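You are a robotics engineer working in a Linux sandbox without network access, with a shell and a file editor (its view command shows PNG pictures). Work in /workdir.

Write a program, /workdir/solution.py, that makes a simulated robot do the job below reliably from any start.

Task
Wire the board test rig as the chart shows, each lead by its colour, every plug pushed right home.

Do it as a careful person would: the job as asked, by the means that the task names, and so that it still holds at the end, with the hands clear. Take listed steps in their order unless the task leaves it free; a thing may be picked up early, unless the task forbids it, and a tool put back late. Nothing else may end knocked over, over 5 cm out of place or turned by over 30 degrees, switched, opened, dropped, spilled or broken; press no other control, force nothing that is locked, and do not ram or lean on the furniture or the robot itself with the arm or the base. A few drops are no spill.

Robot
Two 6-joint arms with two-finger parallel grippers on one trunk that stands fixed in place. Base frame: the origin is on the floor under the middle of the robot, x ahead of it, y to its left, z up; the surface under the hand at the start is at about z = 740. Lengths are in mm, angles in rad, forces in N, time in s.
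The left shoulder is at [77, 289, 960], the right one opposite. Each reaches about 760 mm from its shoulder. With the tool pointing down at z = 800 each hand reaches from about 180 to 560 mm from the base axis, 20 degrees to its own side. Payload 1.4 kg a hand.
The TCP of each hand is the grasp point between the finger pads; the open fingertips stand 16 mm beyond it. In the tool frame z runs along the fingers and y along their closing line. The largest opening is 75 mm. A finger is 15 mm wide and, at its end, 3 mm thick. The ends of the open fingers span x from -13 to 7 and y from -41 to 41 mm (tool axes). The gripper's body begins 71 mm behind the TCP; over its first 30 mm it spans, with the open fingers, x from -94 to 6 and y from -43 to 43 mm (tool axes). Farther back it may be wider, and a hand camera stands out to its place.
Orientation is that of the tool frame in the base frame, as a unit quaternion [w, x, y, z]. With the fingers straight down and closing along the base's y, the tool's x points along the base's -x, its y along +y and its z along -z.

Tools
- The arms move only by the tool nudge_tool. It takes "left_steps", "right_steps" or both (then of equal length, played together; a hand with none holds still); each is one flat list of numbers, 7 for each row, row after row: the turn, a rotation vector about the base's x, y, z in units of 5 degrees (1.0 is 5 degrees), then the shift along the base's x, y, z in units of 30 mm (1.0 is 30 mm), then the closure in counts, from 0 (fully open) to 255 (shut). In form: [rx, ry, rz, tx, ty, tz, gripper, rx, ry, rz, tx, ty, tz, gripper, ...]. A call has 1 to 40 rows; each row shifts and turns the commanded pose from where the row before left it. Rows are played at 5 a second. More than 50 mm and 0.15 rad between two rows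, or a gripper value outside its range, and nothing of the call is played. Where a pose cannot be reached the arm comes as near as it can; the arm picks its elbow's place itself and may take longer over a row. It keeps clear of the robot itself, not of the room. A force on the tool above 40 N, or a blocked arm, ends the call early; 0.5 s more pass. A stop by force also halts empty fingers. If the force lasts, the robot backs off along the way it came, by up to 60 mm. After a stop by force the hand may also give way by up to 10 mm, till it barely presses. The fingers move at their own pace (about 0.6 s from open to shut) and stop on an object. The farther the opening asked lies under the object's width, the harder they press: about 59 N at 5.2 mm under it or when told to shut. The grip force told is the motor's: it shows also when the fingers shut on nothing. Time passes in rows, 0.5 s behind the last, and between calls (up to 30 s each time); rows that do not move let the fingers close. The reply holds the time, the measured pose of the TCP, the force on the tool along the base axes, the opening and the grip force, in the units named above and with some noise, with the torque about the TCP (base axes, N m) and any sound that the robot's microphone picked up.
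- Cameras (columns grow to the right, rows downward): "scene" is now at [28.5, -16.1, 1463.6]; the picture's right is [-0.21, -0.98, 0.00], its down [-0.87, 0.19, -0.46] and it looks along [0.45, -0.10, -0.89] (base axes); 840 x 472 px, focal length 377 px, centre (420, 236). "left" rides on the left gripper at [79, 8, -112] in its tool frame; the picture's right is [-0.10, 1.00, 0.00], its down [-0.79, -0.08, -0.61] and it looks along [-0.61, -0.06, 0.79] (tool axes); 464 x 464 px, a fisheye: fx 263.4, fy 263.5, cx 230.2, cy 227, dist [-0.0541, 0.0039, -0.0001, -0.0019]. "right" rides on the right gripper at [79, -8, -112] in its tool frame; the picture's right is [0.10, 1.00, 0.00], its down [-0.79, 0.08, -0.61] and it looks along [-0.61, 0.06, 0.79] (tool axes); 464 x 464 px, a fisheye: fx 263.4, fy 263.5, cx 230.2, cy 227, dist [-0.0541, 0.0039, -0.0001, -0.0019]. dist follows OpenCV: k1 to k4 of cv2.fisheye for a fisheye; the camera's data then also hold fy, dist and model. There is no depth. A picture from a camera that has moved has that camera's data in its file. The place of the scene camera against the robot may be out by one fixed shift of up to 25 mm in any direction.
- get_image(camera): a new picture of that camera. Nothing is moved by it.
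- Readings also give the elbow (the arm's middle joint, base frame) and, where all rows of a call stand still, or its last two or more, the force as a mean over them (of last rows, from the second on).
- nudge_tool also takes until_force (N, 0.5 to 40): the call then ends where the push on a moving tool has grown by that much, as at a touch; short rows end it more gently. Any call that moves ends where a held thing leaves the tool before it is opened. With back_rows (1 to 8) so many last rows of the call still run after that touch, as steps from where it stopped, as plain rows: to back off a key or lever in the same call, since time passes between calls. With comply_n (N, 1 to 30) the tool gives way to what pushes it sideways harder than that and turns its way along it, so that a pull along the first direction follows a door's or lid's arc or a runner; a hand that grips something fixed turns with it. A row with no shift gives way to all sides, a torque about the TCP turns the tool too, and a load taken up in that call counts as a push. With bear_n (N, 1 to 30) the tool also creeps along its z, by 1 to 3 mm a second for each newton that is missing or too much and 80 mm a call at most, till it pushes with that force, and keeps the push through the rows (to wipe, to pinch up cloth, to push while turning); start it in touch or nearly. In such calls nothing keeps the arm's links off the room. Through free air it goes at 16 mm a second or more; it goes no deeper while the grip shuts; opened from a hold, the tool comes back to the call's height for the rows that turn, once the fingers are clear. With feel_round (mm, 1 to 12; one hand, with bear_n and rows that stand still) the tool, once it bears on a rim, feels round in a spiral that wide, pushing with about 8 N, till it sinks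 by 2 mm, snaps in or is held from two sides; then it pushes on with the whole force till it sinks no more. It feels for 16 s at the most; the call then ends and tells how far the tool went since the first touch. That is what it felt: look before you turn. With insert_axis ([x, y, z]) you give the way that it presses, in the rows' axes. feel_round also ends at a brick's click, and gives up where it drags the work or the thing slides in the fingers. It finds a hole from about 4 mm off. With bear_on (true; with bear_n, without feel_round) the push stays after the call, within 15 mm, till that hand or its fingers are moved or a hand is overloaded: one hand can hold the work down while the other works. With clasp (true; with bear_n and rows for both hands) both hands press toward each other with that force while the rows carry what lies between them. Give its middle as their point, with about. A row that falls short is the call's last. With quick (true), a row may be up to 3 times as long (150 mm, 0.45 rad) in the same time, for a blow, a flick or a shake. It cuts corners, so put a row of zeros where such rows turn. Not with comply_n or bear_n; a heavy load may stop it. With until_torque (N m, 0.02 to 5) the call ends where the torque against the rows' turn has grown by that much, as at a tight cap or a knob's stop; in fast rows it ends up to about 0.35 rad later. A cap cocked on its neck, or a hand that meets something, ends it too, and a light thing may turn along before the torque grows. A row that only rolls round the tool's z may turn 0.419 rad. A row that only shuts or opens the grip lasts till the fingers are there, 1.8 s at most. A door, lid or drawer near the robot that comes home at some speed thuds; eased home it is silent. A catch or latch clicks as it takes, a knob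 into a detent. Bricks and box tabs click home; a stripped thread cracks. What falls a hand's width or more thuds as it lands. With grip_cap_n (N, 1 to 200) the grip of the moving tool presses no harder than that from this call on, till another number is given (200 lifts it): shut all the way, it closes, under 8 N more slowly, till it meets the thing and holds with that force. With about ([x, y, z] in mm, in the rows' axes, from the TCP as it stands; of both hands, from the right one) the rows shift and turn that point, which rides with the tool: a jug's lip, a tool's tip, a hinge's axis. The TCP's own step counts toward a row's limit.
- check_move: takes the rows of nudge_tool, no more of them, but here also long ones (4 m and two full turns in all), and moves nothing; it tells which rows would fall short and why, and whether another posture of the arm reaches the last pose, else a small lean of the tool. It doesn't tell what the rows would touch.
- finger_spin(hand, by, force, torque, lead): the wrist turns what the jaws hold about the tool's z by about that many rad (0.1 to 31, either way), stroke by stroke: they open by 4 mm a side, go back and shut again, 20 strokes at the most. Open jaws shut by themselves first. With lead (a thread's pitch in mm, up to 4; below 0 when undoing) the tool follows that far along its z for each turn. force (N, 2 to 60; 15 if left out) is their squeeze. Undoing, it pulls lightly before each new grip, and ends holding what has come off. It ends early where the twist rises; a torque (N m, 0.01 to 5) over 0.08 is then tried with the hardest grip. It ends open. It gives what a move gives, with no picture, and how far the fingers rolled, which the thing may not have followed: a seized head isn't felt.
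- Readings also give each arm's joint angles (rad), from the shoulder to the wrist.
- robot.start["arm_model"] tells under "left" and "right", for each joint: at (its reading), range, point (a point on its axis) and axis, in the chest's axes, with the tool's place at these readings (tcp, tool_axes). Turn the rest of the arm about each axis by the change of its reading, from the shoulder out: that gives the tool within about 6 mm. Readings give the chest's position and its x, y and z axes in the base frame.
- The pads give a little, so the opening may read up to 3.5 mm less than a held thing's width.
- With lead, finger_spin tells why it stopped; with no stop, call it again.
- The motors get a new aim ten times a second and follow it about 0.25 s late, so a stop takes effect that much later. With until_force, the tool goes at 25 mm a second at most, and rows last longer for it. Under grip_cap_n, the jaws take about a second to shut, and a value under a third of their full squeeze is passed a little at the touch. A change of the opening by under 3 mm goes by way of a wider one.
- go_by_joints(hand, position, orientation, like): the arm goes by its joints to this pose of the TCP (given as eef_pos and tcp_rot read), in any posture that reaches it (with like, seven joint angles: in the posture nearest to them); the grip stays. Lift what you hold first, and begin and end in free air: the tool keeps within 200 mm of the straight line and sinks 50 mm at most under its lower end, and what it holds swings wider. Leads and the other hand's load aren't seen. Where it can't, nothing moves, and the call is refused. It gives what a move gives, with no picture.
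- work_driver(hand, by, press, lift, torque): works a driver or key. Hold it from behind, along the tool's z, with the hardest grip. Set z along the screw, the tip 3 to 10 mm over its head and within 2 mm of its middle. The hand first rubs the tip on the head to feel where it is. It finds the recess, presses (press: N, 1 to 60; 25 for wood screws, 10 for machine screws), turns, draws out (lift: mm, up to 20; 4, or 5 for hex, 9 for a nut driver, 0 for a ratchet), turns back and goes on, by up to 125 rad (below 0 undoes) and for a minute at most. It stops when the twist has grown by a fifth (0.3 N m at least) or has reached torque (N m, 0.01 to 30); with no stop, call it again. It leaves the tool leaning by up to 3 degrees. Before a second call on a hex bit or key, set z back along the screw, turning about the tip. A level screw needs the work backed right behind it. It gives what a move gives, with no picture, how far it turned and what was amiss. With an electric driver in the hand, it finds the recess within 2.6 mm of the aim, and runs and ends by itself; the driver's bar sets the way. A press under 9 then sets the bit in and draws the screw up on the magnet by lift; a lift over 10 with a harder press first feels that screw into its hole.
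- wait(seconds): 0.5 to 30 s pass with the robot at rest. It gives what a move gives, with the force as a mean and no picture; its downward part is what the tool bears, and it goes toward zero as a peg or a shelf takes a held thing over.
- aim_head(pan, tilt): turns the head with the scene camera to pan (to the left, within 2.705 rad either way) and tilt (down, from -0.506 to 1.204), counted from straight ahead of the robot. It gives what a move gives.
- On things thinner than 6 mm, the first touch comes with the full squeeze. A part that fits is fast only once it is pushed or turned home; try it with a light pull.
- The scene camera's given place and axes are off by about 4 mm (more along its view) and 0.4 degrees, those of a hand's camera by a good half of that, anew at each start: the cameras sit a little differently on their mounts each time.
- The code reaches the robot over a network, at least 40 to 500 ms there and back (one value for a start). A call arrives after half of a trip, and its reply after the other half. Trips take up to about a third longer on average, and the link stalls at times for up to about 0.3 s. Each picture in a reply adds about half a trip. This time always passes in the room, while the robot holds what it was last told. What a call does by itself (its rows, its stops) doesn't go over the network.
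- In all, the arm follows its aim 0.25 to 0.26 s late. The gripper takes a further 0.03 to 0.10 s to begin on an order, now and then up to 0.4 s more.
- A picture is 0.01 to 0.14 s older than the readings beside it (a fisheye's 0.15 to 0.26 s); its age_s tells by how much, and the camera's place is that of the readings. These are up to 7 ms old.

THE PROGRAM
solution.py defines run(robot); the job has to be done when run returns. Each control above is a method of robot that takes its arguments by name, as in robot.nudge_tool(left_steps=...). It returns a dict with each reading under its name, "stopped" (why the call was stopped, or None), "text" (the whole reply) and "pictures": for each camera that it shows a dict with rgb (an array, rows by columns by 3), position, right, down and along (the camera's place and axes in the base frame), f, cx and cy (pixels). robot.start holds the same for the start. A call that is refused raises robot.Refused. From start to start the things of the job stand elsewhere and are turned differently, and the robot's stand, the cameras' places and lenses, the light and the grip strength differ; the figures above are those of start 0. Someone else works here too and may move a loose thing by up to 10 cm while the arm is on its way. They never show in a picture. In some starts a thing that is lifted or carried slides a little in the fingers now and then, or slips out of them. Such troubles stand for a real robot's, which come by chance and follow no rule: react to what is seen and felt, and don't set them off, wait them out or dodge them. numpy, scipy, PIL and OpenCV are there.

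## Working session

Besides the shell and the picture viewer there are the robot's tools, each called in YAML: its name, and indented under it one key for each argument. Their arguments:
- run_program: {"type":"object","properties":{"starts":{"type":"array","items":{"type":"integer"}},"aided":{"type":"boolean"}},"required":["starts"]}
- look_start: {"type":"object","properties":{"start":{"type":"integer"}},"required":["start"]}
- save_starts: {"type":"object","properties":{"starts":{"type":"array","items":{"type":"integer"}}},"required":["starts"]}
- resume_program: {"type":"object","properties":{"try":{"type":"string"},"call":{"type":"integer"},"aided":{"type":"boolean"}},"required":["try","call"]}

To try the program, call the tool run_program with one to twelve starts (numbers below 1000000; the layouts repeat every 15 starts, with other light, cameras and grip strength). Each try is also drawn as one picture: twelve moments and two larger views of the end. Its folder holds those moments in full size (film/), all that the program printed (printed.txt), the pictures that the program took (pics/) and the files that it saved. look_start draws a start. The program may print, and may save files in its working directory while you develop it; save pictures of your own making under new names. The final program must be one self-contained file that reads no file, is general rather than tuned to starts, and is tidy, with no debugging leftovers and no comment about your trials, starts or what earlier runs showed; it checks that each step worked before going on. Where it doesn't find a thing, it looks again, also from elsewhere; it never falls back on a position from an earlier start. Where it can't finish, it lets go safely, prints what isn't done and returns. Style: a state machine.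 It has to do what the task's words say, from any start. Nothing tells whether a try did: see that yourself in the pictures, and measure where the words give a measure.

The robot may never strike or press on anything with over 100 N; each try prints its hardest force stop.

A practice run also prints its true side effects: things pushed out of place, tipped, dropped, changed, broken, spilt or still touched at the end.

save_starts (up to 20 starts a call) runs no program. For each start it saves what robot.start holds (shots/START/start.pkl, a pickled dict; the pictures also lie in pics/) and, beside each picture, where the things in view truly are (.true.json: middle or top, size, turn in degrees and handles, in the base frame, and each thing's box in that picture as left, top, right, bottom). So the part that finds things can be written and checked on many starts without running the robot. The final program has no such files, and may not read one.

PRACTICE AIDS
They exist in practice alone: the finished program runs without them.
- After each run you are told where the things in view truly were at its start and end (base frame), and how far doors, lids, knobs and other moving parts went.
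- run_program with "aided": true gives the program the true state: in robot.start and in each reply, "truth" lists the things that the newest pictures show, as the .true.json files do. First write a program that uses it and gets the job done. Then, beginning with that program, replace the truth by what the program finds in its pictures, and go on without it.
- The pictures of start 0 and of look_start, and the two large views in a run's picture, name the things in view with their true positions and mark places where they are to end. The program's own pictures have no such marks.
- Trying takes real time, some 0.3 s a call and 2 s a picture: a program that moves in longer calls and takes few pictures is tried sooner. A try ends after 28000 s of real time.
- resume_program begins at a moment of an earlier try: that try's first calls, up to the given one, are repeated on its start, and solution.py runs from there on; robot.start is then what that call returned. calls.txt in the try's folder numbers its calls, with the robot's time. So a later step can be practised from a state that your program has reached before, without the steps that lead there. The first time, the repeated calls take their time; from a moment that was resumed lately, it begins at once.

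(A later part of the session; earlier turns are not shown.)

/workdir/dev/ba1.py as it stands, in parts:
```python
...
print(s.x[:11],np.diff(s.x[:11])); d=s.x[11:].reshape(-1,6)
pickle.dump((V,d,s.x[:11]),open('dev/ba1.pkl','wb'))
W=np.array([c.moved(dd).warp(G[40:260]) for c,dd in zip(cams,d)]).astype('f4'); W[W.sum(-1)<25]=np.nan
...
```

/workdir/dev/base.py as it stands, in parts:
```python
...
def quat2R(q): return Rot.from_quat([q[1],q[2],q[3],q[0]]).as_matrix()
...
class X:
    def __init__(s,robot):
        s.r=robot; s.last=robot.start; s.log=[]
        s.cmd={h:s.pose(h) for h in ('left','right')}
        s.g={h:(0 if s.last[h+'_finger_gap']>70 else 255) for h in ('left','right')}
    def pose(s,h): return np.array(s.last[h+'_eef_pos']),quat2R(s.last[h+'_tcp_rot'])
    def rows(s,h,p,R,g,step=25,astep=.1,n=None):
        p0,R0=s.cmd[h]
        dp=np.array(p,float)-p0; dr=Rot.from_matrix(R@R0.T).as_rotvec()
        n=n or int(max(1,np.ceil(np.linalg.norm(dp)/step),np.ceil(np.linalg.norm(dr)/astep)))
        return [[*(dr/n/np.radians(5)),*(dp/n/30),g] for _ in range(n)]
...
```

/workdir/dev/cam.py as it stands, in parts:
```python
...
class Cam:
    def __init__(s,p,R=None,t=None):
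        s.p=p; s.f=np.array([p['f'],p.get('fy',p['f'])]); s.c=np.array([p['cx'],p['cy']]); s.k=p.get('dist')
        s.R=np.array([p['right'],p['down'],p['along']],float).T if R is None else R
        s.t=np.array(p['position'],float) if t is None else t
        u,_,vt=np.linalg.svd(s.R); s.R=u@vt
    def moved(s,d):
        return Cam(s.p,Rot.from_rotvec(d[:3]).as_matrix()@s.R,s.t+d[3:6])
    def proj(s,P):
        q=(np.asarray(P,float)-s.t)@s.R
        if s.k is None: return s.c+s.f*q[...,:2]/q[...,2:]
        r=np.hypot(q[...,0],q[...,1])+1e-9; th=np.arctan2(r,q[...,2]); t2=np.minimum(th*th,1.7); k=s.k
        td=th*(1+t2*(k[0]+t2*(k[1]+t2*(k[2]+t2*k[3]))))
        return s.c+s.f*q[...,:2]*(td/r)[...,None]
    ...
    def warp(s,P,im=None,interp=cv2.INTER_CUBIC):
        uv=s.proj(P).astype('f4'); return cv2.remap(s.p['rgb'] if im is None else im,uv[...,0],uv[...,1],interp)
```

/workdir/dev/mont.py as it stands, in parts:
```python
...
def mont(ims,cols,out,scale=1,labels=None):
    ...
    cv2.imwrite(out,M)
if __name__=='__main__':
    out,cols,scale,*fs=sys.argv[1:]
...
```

View /workdir/v/a.png

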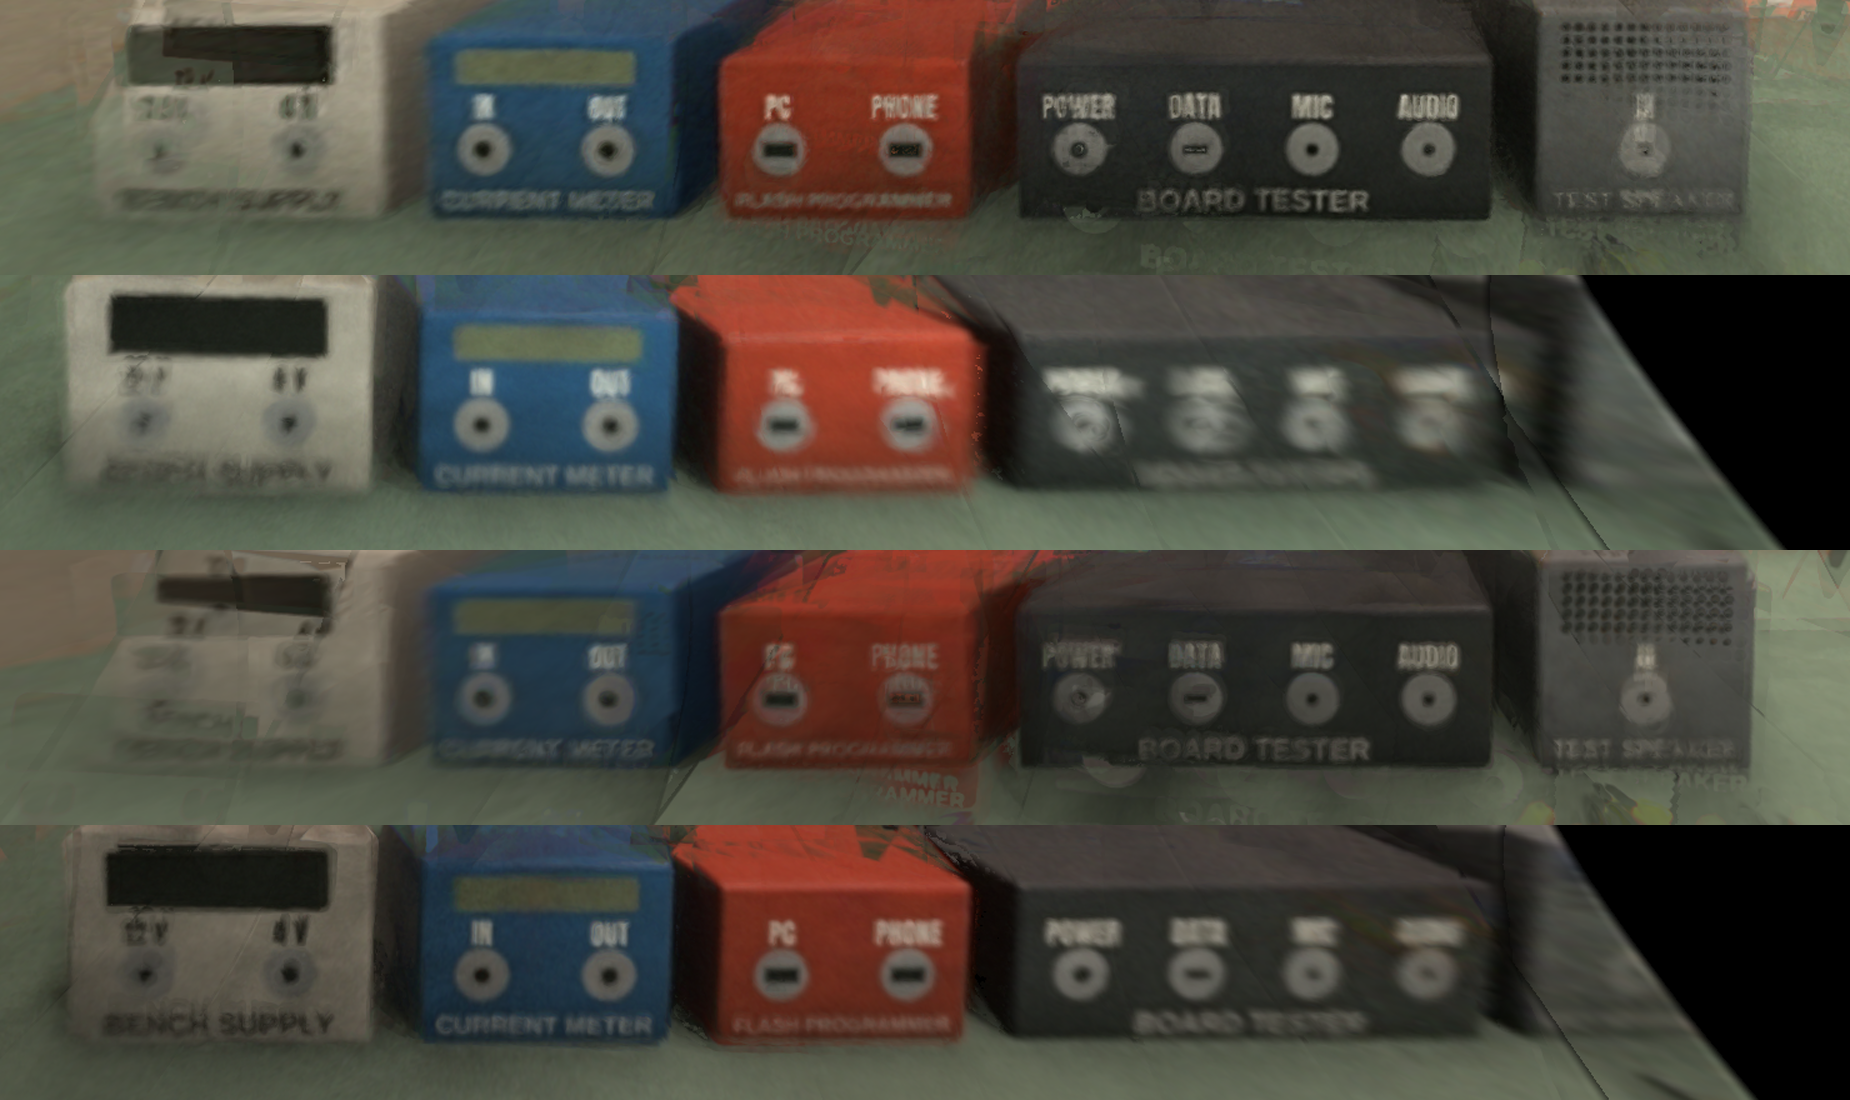

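```bash
cd /workdir; python3 - <<'EOF'
import sys; sys.path.insert(0,'dev')
from cam import *; from mont import *; from base import quat2R
ims=[]
for s in (0,15):
  L=pickle.load(open(f'runs/005_start{s}/log.pkl','rb'))
  for l in (L[5],L[9],L[-6]):
    h=l['cam'];c=Cam(l['pic']); p=np.array(l['last'][h+'_eef_pos']); R=quat2R(l['last'][h+'_tcp_rot'])
    y,z=np.meshgrid(np.arange(100,-100,-.35),np.arange(-120,35,.35))
    im=c.warp(np.stack([y*0+10,y,z],-1)@R.T+p)[...,::-1]
    im=(255*(im/255.)**.55).astype('u1')
    for a in range(-120,100,20):
        k=int((100-a)/.35); cv2.line(im,(k,0),(k,600),(0,255,255) if a==0 else (0,160,0),1); k=int((a+120)/.35); cv2.line(im,(0,k),(600,k),(0,255,255) if a==0 else (0,160,0),1)
    ims.append(im)
mont(ims,3,'v/a.png')
EOF
```

```text
(no output)
```

View /workdir/v/a.png

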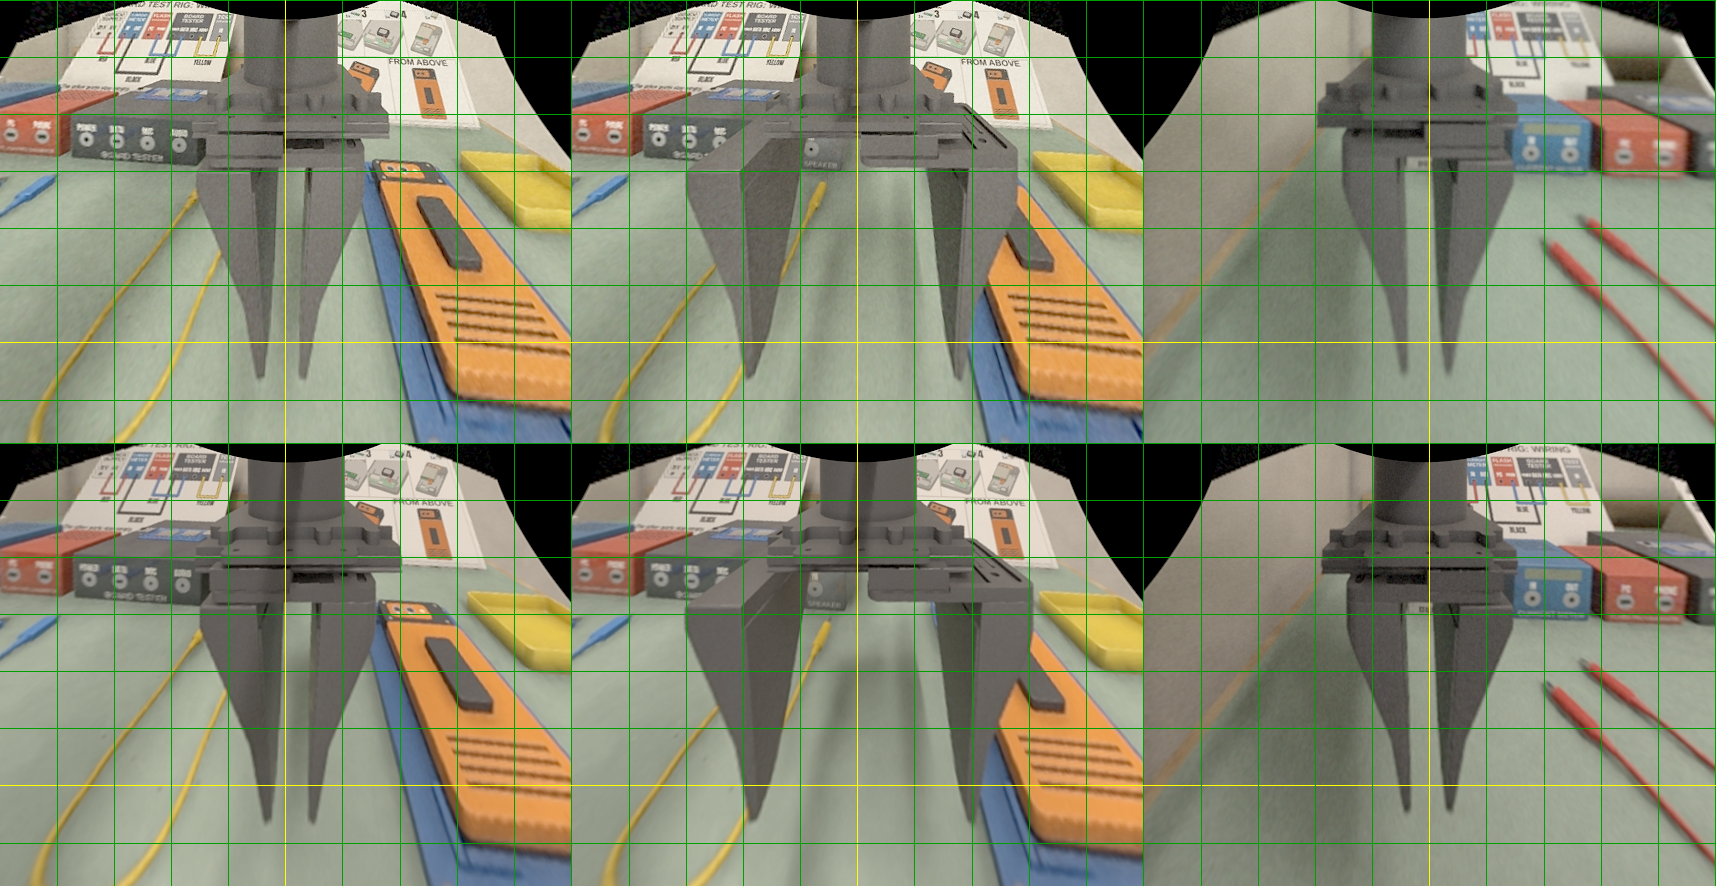

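```bash
cd /workdir; cat > dev/ba2.py <<'EOF'
import sys; sys.path.insert(0,'dev')
from cam import *; from mont import *; from base import quat2R
from scipy.optimize import least_squares
from scipy import ndimage as ndi
V,D0,_=pickle.load(open('dev/ba1.pkl','rb'))
ORG=np.array([523,7,743.])
U=lambda u:370-.4*u-7
par=dict(pz=27.,rr=10.4)
for n,u in zip('abcdefghijk',[145,290,482,609,781,907,1080,1196,1312,1428,1645]): par['p'+n]=U(u)
for k,(a,b,h) in enumerate([(65,375,87),(420,672,73),(720,970,62),(1020,1492,62),(1535,1750,83)]):
    par[f'l{k}']=U(a);par[f'r{k}']=U(b);par[f'h{k}']=h
for k,(a,b,t,o) in enumerate([(108,328,20,80),(455,640,51,85)]):
    par[f'dl{k}']=U(a);par[f'dr{k}']=U(b);par[f'dt{k}']=(217-t)*.4;par[f'db{k}']=(217-o)*.4
COL=np.array([[175,170,155],[25,85,135],[170,55,35],[42,46,43],[95,95,92]],float); TAB=np.array([90,110,80.]); RING=np.array([135,135,130.])
DIS=np.array([[25,30,25],[100,112,75.]]); OWN=[0,0,1,1,2,2,3,3,3,3,4]
def edges(p):
    E=[]
    def line(a,b,n,cin,cout,kind,N):
        for t in (np.arange(N)+.5)/N: E.append([*(np.array(a)*(1-t)+np.array(b)*t),*n,*(cout-cin),kind])
    for j,n in enumerate('abcdefghijk'):
        for a in np.radians(np.arange(45,316,15)):
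            d=np.array([np.sin(a),np.cos(a)]); E.append([p['p'+n]+p['rr']*d[0],p['pz']+p['rr']*d[1],*d,*(COL[OWN[j]]-RING),j])
    for k in range(5):
        l,r,h=p[f'l{k}'],p[f'r{k}'],p[f'h{k}']
        line((l-5,0),(r+5,0),(0,-1),COL[k],TAB,20,18)
        line((l-5,h),(r+5,h),(0,1),COL[k],COL[k]*1.25,21,12)
        line((l,5),(l,h-5),(1,0),COL[k],COL[k]*.45+.15*TAB,22,10); line((r,5),(r,h-5),(-1,0),COL[k],COL[k]*.45+.15*TAB,22,10)
    for k in range(2):
        l,r,t,b=[p[f'd{c}{k}'] for c in 'lrtb']
        line((l-3,t),(r+3,t),(0,1),DIS[k],COL[k],23,14); line((l-3,b),(r+3,b),(0,-1),DIS[k],COL[k],23,14)
        line((l,b+3),(l,t-3),(1,0),DIS[k],COL[k],23,4); line((r,b+3),(r,t-3),(-1,0),DIS[k],COL[k],23,4)
    E=np.array(E); z=np.zeros((len(E),1))
    return np.hstack([z,E[:,:2]]),np.hstack([z,E[:,2:4]]),E[:,4:7],E[:,7].astype(int)
def gmask(l):
    h=l['cam'];c=Cam(l['pic']); p=np.array(l['last'][h+'_eef_pos']); R=quat2R(l['last'][h+'_tcp_rot']); g=l['last'][h+'_finger_gap']/2
    m=np.zeros((464,464),'u1')
    parts=[np.array([(10,g+3,14),(10,g,14),(-5,g,17),(-50,g,-50),(10,g+22,-55),(10,g+22,-64),(10,g,-64),(-40,g+22,-70)])*[1,s,1] for s in (1,-1)]
    parts+=[np.array([(10,s*37,z) for s in (1,-1) for z in (-61,-90)]+[(10,0,-61)]),np.array([(10,s*20,z) for s in (1,-1) for z in (-80,-135)])]
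    for P in parts: cv2.fillConvexPoly(m,cv2.convexHull(c.proj(P@R.T+p).astype('i4')),1)
    yy,xx=np.mgrid[:464,:464]; m[np.hypot(xx-c.c[0],yy-c.c[1])>255]=1
    return cv2.dilate(m,np.ones((15,15),'u1'))>0
def samp(im,uv): 
    uv=uv.astype('f4'); return cv2.remap(im,uv[...,0],uv[...,1],cv2.INTER_CUBIC,borderMode=cv2.BORDER_REPLICATE)
def search(c,im,mask,P,N,dC,reach):
    uv=c.proj(P); T=np.cross([1,0,0],N); t=c.proj(P+.5*T)-uv; n=np.stack([t[:,1],-t[:,0]],1); n/=np.linalg.norm(n,axis=1,keepdims=True)
    n*=np.sign(((c.proj(P+.5*N)-uv)*n).sum(1))[:,None]
    ok=(uv>4).all(1)&(uv<459).all(1); ij=np.clip(uv,0,463).astype(int); ok&=~mask[ij[:,1],ij[:,0]]
    s=np.arange(-reach-1,reach+1.01,.5); tt=np.stack([-n[:,1],n[:,0]],1)
    prof=sum(samp(im,uv[:,None]+s[:,None]*n[:,None]+k*tt[:,None]) for k in (-1,0,1))/3
    g=(prof[:,2:]-prof[:,:-2]); d=dC/np.linalg.norm(dC,axis=1,keepdims=True)
    sc=np.einsum('nsc,nc->ns',g,d); 
    k=sc[:,1:-1].argmax(1)+1; i=np.arange(len(P)); a,b,cc=sc[i,k-1],sc[i,k],sc[i,k+1]
    ok&=(b>=a)&(b>=cc)&(b>2.5)&(b>.6*np.linalg.norm(g[i,k],axis=1))
    off=s[1:-1][k]+.25*(a-cc)/np.minimum(a-2*b+cc,-1e-6)
    return ok,uv+off[:,None]*n,n,b
SIG=lambda K:np.where(K<20,.3,np.where(K==23,.4,1.))
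def fit(c,im,mask,p,reaches=(10,8,6,4,3,2,2)):
    P,N,dC,K=edges(p); pol=np.sign(dC.sum(1))
    for reach in reaches:
        ok,q,n,b=search(c,im,mask,P,N,dC,reach); x=np.zeros(7)
        r0=((c.proj(P)-q)*n).sum(1)[ok]
        J=np.stack([((c.moved(np.eye(6)[k]*1e-4).proj(P)-c.proj(P))*n).sum(1)[ok]/1e-4 for k in range(6)]+[pol[ok]],1)
        sg=SIG(K[ok])+reach*.05
        for it in range(12):
            r=(r0+J@x)/sg; s2=max(1.5,reach*.8**it); w=1/(1+(r/s2)**2)**2/sg**2
            x=np.linalg.solve(J.T@(w[:,None]*J)+np.diag(1/np.array([.02,.02,.02,4,4,4,.3])**2),-J.T@(w*r0))
        c=c.moved(x)
    r=r0+J@x
    return c,(np.flatnonzero(ok),q[ok],n[ok],r),x[6]
def coarse(c,im,mask,p):
    y,z=np.meshgrid(np.arange(-360,360,5.),np.arange(-18,90,4.5)); y=y.ravel();z=z.ravel(); C=np.full((len(y),3),np.nan); C[z<0]=TAB
    for k in range(5): C[(y<p[f'l{k}'])&(y>p[f'r{k}'])&(z>0)&(z<p[f'h{k}'])]=COL[k]
    for k in range(2): C[(y<p[f'dl{k}'])&(y>p[f'dr{k}'])&(z>p[f'db{k}'])&(z<p[f'dt{k}'])]=DIS[k]
    for n in 'abcdefghijk': C[np.hypot(y-p['p'+n],z-p['pz'])<10.4]=RING
    k=~np.isnan(C[:,0]); P=np.stack([0*y,y,z],1)[k]; C=C[k]
    F=lambda c:(lambda L:np.stack([L.mean(-1)*.6,L[...,0]-L[...,1],L[...,2]-L[...,1]],-1))(np.log(c+15))
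    fi=cv2.GaussianBlur(F(im).astype('f4'),(0,0),2); C=F(C)
    def score(x):
        uv=c.moved(x).proj(P); ij=np.clip(uv,0,463).astype(int); ok=(uv>2).all(1)&(uv<461).all(1)&~mask[ij[:,1],ij[:,0]]
        a=fi[ij[ok,1],ij[ok,0]]; b=C[ok]; a=a-a.mean(0); b=b-b.mean(0)
        return (a*b).sum()/np.sqrt((a*a).sum()*(b*b).sum()+1e-9)
    rng=np.random.default_rng(0); mu=np.zeros(6); sd=np.array([.05,.04,.05,5,5,5]); s0=sd.copy()
    for it in range(8):
        X=mu+sd*rng.standard_normal((150,6)); S=np.array([score(x) for x in X])-.004*((X/s0)**2).sum(1); e=X[np.argsort(-S)[:15]]; mu=e.mean(0); sd=.7*e.std(0)+.3*sd
    return c.moved(mu),score(mu)
if __name__=='__main__':
    IM=[cv2.GaussianBlur(l['pic']['rgb'].astype('f4'),(0,0),.7) for l in V]; M=[gmask(l) for l in V]
    C0=[Cam(l['pic'],None,l['pic']['position']-ORG) for l in V]
    cs=[coarse(c,im,m,par) for c,im,m in zip(C0,IM,M)]; print(np.array([s for _,s in cs])); cams=[c for c,_ in cs]
    keys=list(par); 
    for it in range(4):
        R=[fit(c,im,m,par,(6,4,3,2,2) if it<2 else (3,2,2)) for c,im,m in zip(cams,IM,M)]; cams=[r[0] for r in R]
        P0,N,dC,K=edges(par); pol=np.sign(dC.sum(1)); B=[]
        for k in keys: q=dict(par); q[k]+=1; B.append(edges(q)[0]-P0)
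        nk=len(keys); n=nk+7*len(V)+4; rowsJ=[];rows=[];sgs=[]
        for i,(c,(idx,q,nn,r),bl) in enumerate(R):
            P=P0[idx]; u0=c.proj(P); J=np.zeros((len(idx),n))
            for k in range(nk): J[:,k]=((c.proj(P+B[k][idx]*.01)-u0)*nn).sum(1)/.01
            for k in range(6): J[:,nk+7*i+k]=((c.moved(np.eye(6)[k]*1e-4).proj(P)-u0)*nn).sum(1)/1e-4
            J[:,nk+7*i+6]=pol[idx]; e=(u0-c.c)/c.f
            J[:,-4]=((u0-c.c)*nn).sum(1); J[:,-3]=((u0-c.c)*(e**2).sum(1,keepdims=True)*nn).sum(1); J[:,-2:]=nn
            rowsJ.append(J); rows.append(((u0-q)*nn).sum(1)); sgs.append(SIG(K[idx]))
        J=np.vstack(rowsJ); r0=np.concatenate(rows); sg=np.concatenate(sgs); x=np.zeros(n)
        pri=np.r_[np.full(nk,5.),np.tile([.05,.05,.05,20,20,20,.3],len(V)),.02,.02,3,3]; pri[keys.index('pc')]=.001;pri[keys.index('pj')]=.001
        if it<3: pri[-4:]=1e-6
        for k in range(8):
            w=1/(1+((r0+J@x)/sg/2)**2)**2/sg**2; x=np.linalg.solve(J.T@(w[:,None]*J)+np.diag(1/pri**2),-J.T@(w*r0))
        if it==3: print('intr',x[-4:].round(4).tolist()); break
        for k,v in zip(keys,x): par[k]+=v
        cams=[c.moved(x[nk+7*i:nk+7*i+6]) for i,c in enumerate(cams)]
        KK=np.concatenate([K[r[1][0]] for r in R]); rr=r0+J@x
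        print(it,{k:round(1.48*np.median(abs(rr[m])),2) for k,m in dict(ring=KK<20,bot=KK==20,top=KK==21,side=KK==22,dis=KK==23).items()})
    print({k:round(float(v),2) for k,v in par.items()}); print(np.array([r[2] for r in R]))
    pickle.dump((V,cams,par),open('dev/ba2.pkl','wb'))
    for l,c,c0 in zip(V,cams,C0): print(l['cam'][0],(c.t-c0.t).round(1),np.degrees(Rot.from_matrix(c.R@c0.R.T).as_rotvec()).round(1),end=' | ')
    y,z=np.meshgrid(np.arange(350,-350,-.2),np.arange(95,-10,-.2)); G=np.stack([0*y,y,z],-1); A=0;W=0
    for c,l,m in zip(cams,V,M):
        d=G-c.t; w=(d[...,0]/(d**2).sum(-1)*150)**6*c.warp(G,(~m).astype('f4'),cv2.INTER_LINEAR); A=A+w[...,None]*c.warp(G); W=W+w[...,None]
    T=(A/(W+1e-9)).astype('u1'); pickle.dump(T,open('dev/tex.pkl','wb')); T=(255*(T/255)**.7).astype('u1')[...,::-1]
    mont([T[:,:1750],T[:,1750:]],1,'v/a.png')
EOF
python3 dev/ba2.py 2>&1 | tail -20
```

```text
[0.57 0.71 0.75 0.84 0.84 0.85 0.84 0.85 0.85 0.87 0.87 0.87 0.87 0.84 0.85 0.88 0.88 0.9  0.88 0.89 0.86 0.89 0.88 0.42 0.68 0.72 0.83 0.8  0.82 0.78 0.81 0.8  0.83 0.82 0.8  0.62 0.81 0.8  0.86
 0.83 0.87 0.83 0.86 0.81 0.87 0.84]
0 {'ring': np.float64(0.13), 'bot': np.float64(0.33), 'top': np.float64(0.62), 'side': np.float64(0.61), 'dis': np.float64(0.15)}
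1 {'ring': np.float64(0.12), 'bot': np.float64(0.33), 'top': np.float64(0.64), 'side': np.float64(0.6), 'dis': np.float64(0.14)}
2 {'ring': np.float64(0.12), 'bot': np.float64(0.33), 'top': np.float64(0.66), 'side': np.float64(0.6), 'dis': np.float64(0.14)}
intr [0.007, -0.0046, 0.4208, 0.5269]
{'pz': 28.24, 'rr': 10.55, 'pa': 302.41, 'pb': 245.91, 'pc': 170.2, 'pd': 119.71, 'pe': 51.11, 'pf': 0.69, 'pg': -68.91, 'ph': -115.31, 'pi': -161.75, 'pj': -208.2, 'pk': -294.02, 'l0': 332.89, 'r0': 213.56, 'h0': 88.83, 'l1': 194.3, 'r1': 94.65, 'h1': 71.49, 'l2': 75.25, 'r2': -24.12, 'h2': 62.29, 'l3': -43.49, 'r3': -233.47, 'h3': 63.08, 'l4': -252.17, 'r4': -334.45, 'h4': 81.55, 'dl0': 317.68, 'dr0': 230.6, 'dt0': 78.56, 'db0': 54.44, 'dl1': 181.27, 'dr1': 108.6, 'dt1': 68.41, 'db1': 54.35}
[ 0.    0.02 -0.01 -0.   -0.02 -0.02 -0.04 -0.03 -0.03 -0.02 -0.01 -0.04  0.    0.02 -0.2  -0.18 -0.17 -0.17 -0.23 -0.21 -0.23 -0.22 -0.2  -0.02 -0.01 -0.03 -0.03 -0.07 -0.03 -0.07 -0.06 -0.07 -0.05
 -0.06 -0.04 -0.19 -0.   -0.06 -0.05 -0.04 -0.05 -0.06 -0.05 -0.08 -0.08 -0.03]
r [ 0.2 -4.4  2.3] [-3.4  0.5  0.9] | r [ 2.7 -4.5  7.3] [-3.1  0.9  2.1] | r [ 0.8 -6.2  1.9] [-3.9  0.2  1.1] | r [ 4.2 -3.5  8. ] [-3.5  1.   2.4] | r [ 2.3 -7.8  3. ] [-4.3  0.2  1.1] | r [ 4.3 -4.7  7.3] [-3.9  0.5  2.4] | r [ 4.6 -8.6  3.3] [-4.5 -0.4  1.1] | r [ 5.6 -5.4  6.9] [-4.  -0.2  2.5] | r [ 6.5 -9.4  3.4] [-4.7 -0.6  1.2] | r [ 7.5 -5.5  6.5] [-4.2 -0.5  2.5] | r [ 8.5 -9.3  2.7] [-4.7 -1.2  1.2] | r [  0.9 -13.7 -12.8] [-7.2  2.3  2.5] | r [10.4 -5.4  9. ] [-3.8 -1.7  1.6] | r [ 4.  -5.8  6.7] [-4.1  0.5  2.2] | l [8.6 2.  2.1] [-1.6  3.8  1.1] | l [9.4 2.1 4.8] [-1.2  3.3  1.6] | l [8.2 4.6 0.6] [-0.4  3.3  1.1] | l [9.7 2.6 4.7] [-0.2  3.3  1.3] | l [9.9 7.7 0.1] [0.5 3.1 1.1] | l [10.8  5.6  3.2] [0.6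 2.9 1.3] | l [10.6  8.9 -1.5] [1.3 2.8 1.2] | l [11.   5.2  2.7] [1.5 2.9 1.4] | l [9.5 4.  3.3] [0.9 3.1 1.3] | r [ 6.5 -2.1 -0.2] [-3.3  0.5  1.2] | r [ 7.1 -1.4  3. ] [-2.9  0.8  2.3] | r [ 6.8 -3.3 -0.1] [-3.8  0.2  1.3] | r [ 8.5 -1.5  3.2] [-3.3  0.8  2.6] | r [ 7.9 -4.9  0.9] [-4.3  0.1  1.3] | r [ 8.7 -2.3  2.6] [-3.7  0.4  2.6] | r [10.2 -4.7  2.3] [-4.5 -0.   1.3] | r [10.1 -1.9  3. ] [-4.   0.   2.6] | r [12.2 -5.2  2. ] [-4.7 -0.2  1.3] | r [11.6 -1.5  3. ] [-4.1 -0.3  2.7] | r [13.5 -4.5  1.3] [-4.7 -0.7  1.4] | r [  1.7 -10.3 -13.9] [-7.4  2.6  2.7] | r [15.  -5.3 -5.4] [-1.3 -2.2  7.3] | r [ 7.8 -3.1  1.7] [-4.   0.3  2.4] | l [5.6 3.4 1.7] [-1.4  3.7  0.8] | l [6.2 3.6 5.3] [-1.1  3.2  1.2] | l [5.6 6.8 0.9] [-0.3  3.5  0.9] | l [6.8 4.3 5.4] [-0.1  3.2  1. ] | l [ 6.8  9.  -0.7] [0.7 3.  0.7] | l [7.4 5.5 4.3] [0.8 3.  1. ] | l [ 8.3 11.2 -1.3] [1.3 2.8 0.9] | l [8.6 7.4 3.5] [1.5 2.9 1. ] | l [6.3 5.7 3.2] [1.  3.  0.9] | 
```

View /workdir/v/a.png

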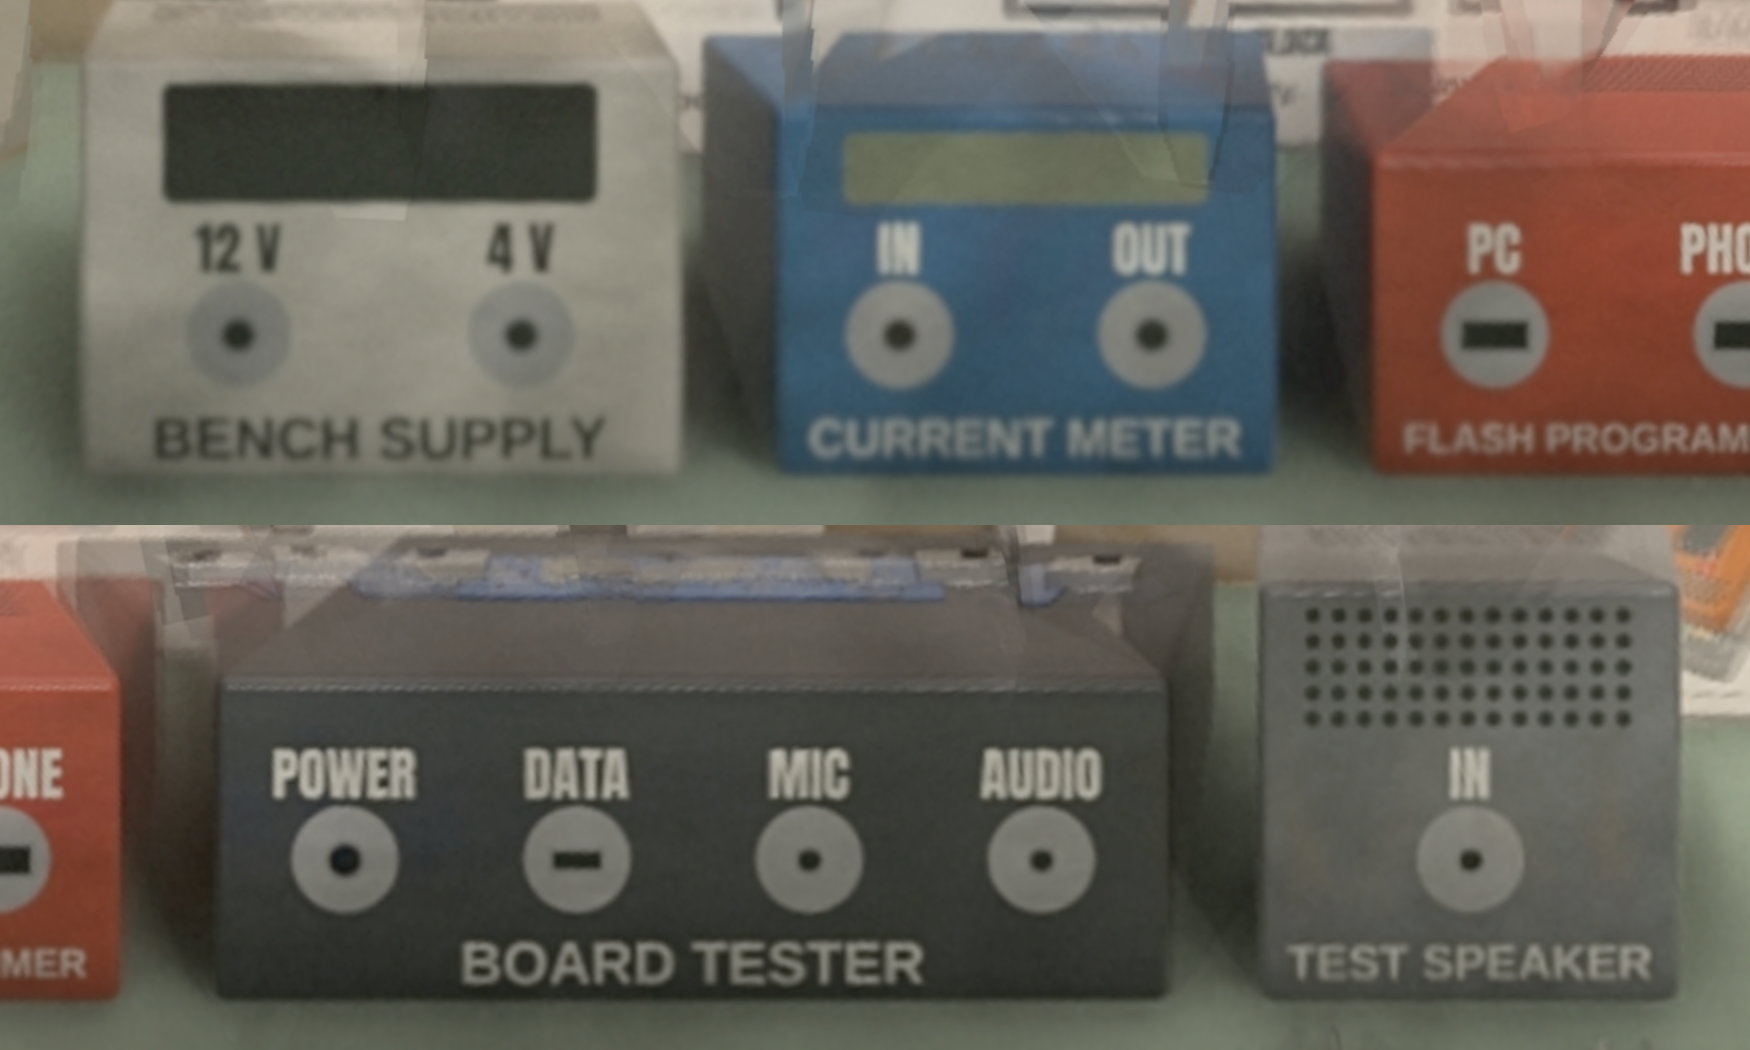

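```bash
cd /workdir; cat > dev/kin.py <<'EOF'
import numpy as np
from scipy.spatial.transform import Rotation as Rot
IDX=[0,1,3,4,5,6]
class Kin:
    def __init__(s,m,chest=(0,0,960)):
        s.at=np.array(m['at'])[IDX]; s.ax=np.array(m['axis'])[IDX]; s.ax/=np.linalg.norm(s.ax,axis=1,keepdims=True); s.pt=np.array(m['point'])[IDX]+chest; s.rng=np.array(m['range'])[IDX]
        s.p0=np.array(m['tcp'])+chest; s.R0=Rot.from_matrix(np.array(m['tool_axes']).T).as_matrix()
    def fk(s,q,full=False):
        R=np.eye(3); t=np.zeros(3); A=[];Pt=[]
        Rs=Rot.from_rotvec(s.ax*(q-s.at)[:,None]).as_matrix()
        for i in range(6):
            A.append(R@s.ax[i]); Pt.append(R@s.pt[i]+t)
            t=t+R@(s.pt[i]-Rs[i]@s.pt[i]); R=R@Rs[i]
        p=R@s.p0+t; A=np.array(A); Pt=np.array(Pt)
        J=np.vstack([np.cross(A,p-Pt).T,A.T])
        return (p,R@s.R0,J,A,Pt) if full else (p,R@s.R0,J)
    def ik(s,p,R,q):
        q=np.array(q,float)
        for it in range(60):
            pp,RR,J=s.fk(q); e=np.r_[p-pp,150*Rot.from_matrix(R@RR.T).as_rotvec()]
            if np.abs(e).max()<1e-3: break
            J=J*np.r_[1,1,1,150,150,150][:,None]; d=np.linalg.solve(J.T@J+30*np.eye(6),J.T@e); d*=min(1,.3/np.abs(d).max())
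            q=np.clip(q+d,s.rng[:,0],s.rng[:,1])
        return q,np.linalg.norm(e)
EOF
python3 - <<'EOF'
import sys; sys.path.insert(0,'dev')
from cam import *; from kin import *; from base import *
from scipy.optimize import least_squares
V,cams,par=pickle.load(open('dev/ba2.pkl','rb'))
st=pickle.load(open('shots/0/start.pkl','rb'))
for half in (0,1):
  for h in ('right','left'):
    K=Kin(st['arm_model'][h]); D=[]
    for i,(l,c) in enumerate(zip(V,cams)):
        if l['cam']!=h or (i>=23)!=half or i in (11,34,35): continue
        q=np.array(l['last'][h+'_joint angles'])[IDX]; p,R,J=K.fk(q); pm=np.array(l['last'][h+'_eef_pos']); Rm=quat2R(l['last'][h+'_tcp_rot'])
        qc,e=K.ik(*l['cmd'][h],q); c0=Cam(l['pic']); q2,_=K.ik(pm,Rm,q)
        D.append((q2,(c0.t-pm)@Rm,Rm.T@c0.R,(c.t-[0,.69,0])/1.009,c.R,np.sign(qc-q2)))
        if half==0: print(h,'fk err',(p-pm).round(1),'qc-q mrad',(1000*(qc-q2)).round(1),q.round(2))
    def f(x):
        r=[]
        for q,tc,Rc,t,R,sg in D:
            p,Rt,_=K.fk(q+x[:6]); r+=[*(p+Rt@(tc+x[9:12])-t-[x[6],x[7],740+x[8]]),*(300*Rot.from_matrix(Rt@Rc@R.T).as_rotvec())]
        return np.r_[r,x[:6]/.1,x[8]/1,x[9:12]/3]
    s=least_squares(f,np.r_[np.zeros(6),520,0,0,0,0,0]); r=s.fun[:-10].reshape(-1,6)
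    print(half,h,'dq deg',np.degrees(s.x[:6]),s.x[6:],'rms mm',r[:,:3].std(0),'deg',np.degrees(r[:,3:].std(0)/300))
EOF
```

```text
right fk err [-0.1  0.4  0.1] qc-q mrad [ 4.2 10.3 -8.1 -3.6  2.6  7.4] [-0.03  0.33  2.24 -0.21  1.55 -0.03]
right fk err [-0.2 -0.2  0.3] qc-q mrad [  4.7  12.5 -15.    9.5   1.8   2.3] [-0.03  0.44  1.77  0.49  1.56 -0.03]
right fk err [0.  0.1 0.4] qc-q mrad [ 3.7 -2.7  3.1 -4.2  2.4  0.2] [ 0.2   0.36  2.19 -0.18  1.71  0.14]
right fk err [ 0.2 -0.3 -0.1] qc-q mrad [ -3.5  15.8 -15.8   6.3  -5.6   2.1] [0.18 0.46 1.73 0.52 1.65 0.16]
right fk err [-0.1 -0.4 -0.1] qc-q mrad [ 0.9  9.7  3.5 -8.9 -3.3  0.8] [ 0.41  0.42  2.07 -0.1   1.86  0.3 ]
right fk err [-0.1 -0.2 -0.1] qc-q mrad [ -4.4  10.7 -11.7   5.7  -8.3   3.9] [0.36 0.54 1.6  0.58 1.73 0.32]
right fk err [0.2 0.3 0.6] qc-q mrad [-2.2  8.   2.8 -6.1 -4.9 -7. ] [ 0.56  0.52  1.92 -0.05  1.84  0.28]
right fk err [0.2 0.1 0.7] qc-q mrad [-3.3  5.8 -3.6  0.8 -5.7  2.2] [0.52 0.67 1.4  0.66 1.72 0.3 ]
right fk err [0.1 0.1 0.4] qc-q mrad [ 0.5  5.4 -2.1  0.8 -0.2 -6.4] [0.69 0.66 1.68 0.06 1.87 0.32]
right fk err [0.3 0.5 0.9] qc-q mrad [-2.5  4.6 -0.6  1.2 -4.8  6.4] [0.65 0.86 1.05 0.81 1.74 0.35]
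right fk err [-0.2 -0.4 -0.7] qc-q mrad [ 0.3  3.8 -7.2  0.   0.4 -4.9] [0.79 0.83 1.39 0.17 1.82 0.26]
right fk err [-0.  -0.  -0.1] qc-q mrad [ -5.    1.  -12.1  23.  -11.3   3.2] [0.74 0.41 1.76 0.29 1.83 0.3 ]
right fk err [0.3 0.1 0.2] qc-q mrad [ -5.7  11.1 -35.3  41.9 -13.9   8.2] [0.44 0.21 1.85 0.58 1.8  0.37]
0 right dq deg [ 0.04 -0.27  0.95  0.37  2.14 -3.56] [507.1   -0.22  -0.16   4.95  -0.47  -5.78] rms mm [0.94 1.32 1.57] deg [0.33 0.33 0.11]
left fk err [ 0.2 -0.5  0.3] qc-q mrad [  2.2   8.2   2.9 -18.9   3.2   1. ] [-0.03  0.33  2.22 -0.19  1.54 -0.02]
left fk err [0.4 0.2 0.2] qc-q mrad [-2.8  8.8 -2.4 -3.2 -2.6 -0.2] [-0.02  0.44  1.75  0.51  1.56 -0.02]
left fk err [-0.1 -0.2 -0.6] qc-q mrad [-0.4 -3.5  4.5 -9.1  2.8 -2.2] [ 0.2   0.36  2.19 -0.18  1.71  0.14]
left fk err [ 0.6 -0.7  0.6] qc-q mrad [-4.2  4.1  1.6 -5.5 -5.8 -2.9] [0.18 0.47 1.71 0.52 1.65 0.16]
left fk err [ 0.7 -0.3  0.4] qc-q mrad [ 2.   6.7  0.2 -2.6  5.6  4.8] [ 0.41  0.43  2.07 -0.1   1.85  0.3 ]
left fk err [ 0.3 -0.3  0.2] qc-q mrad [-4.   7.6 -5.2  0.4 -1.8  0.7] [0.36 0.55 1.6  0.58 1.72 0.33]
left fk err [-0.2 -0.5  0.2] qc-q mrad [  1.9   1.2  11.7 -13.    6.6  -6.3] [ 0.56  0.53  1.91 -0.04  1.83  0.28]
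left fk err [0.1 0.1 0.2] qc-q mrad [ -5.9   6.7  -0.2  -1.1 -10.5  -1.3] [0.52 0.67 1.39 0.66 1.72 0.31]
left fk err [-0.1 -0.3 -0.2] qc-q mrad [ -1.  -20.7  24.8  -7.    9.1   4.7] [0.44 0.24 1.79 0.63 1.78 0.38]
0 left dq deg [-0.03  0.09  0.81  2.51  0.03  1.48] [499.97   5.23  -0.33   1.01   0.24   0.49] rms mm [0.55 1.   0.9 ] deg [0.32 0.18 0.09]
1 right dq deg [ 0.15 -0.8   1.52  0.41  1.96 -3.55] [504.7    0.15   0.22   2.8    2.61   0.52] rms mm [0.49 0.88 0.7 ] deg [0.35 0.39 0.08]
1 left dq deg [-0.02 -0.11  0.97  2.51 -0.06  1.17] [500.37   5.19  -0.32   2.8    1.04  -0.27] rms mm [0.57 1.05 0.9 ] deg [0.31 0.17 0.08]
```

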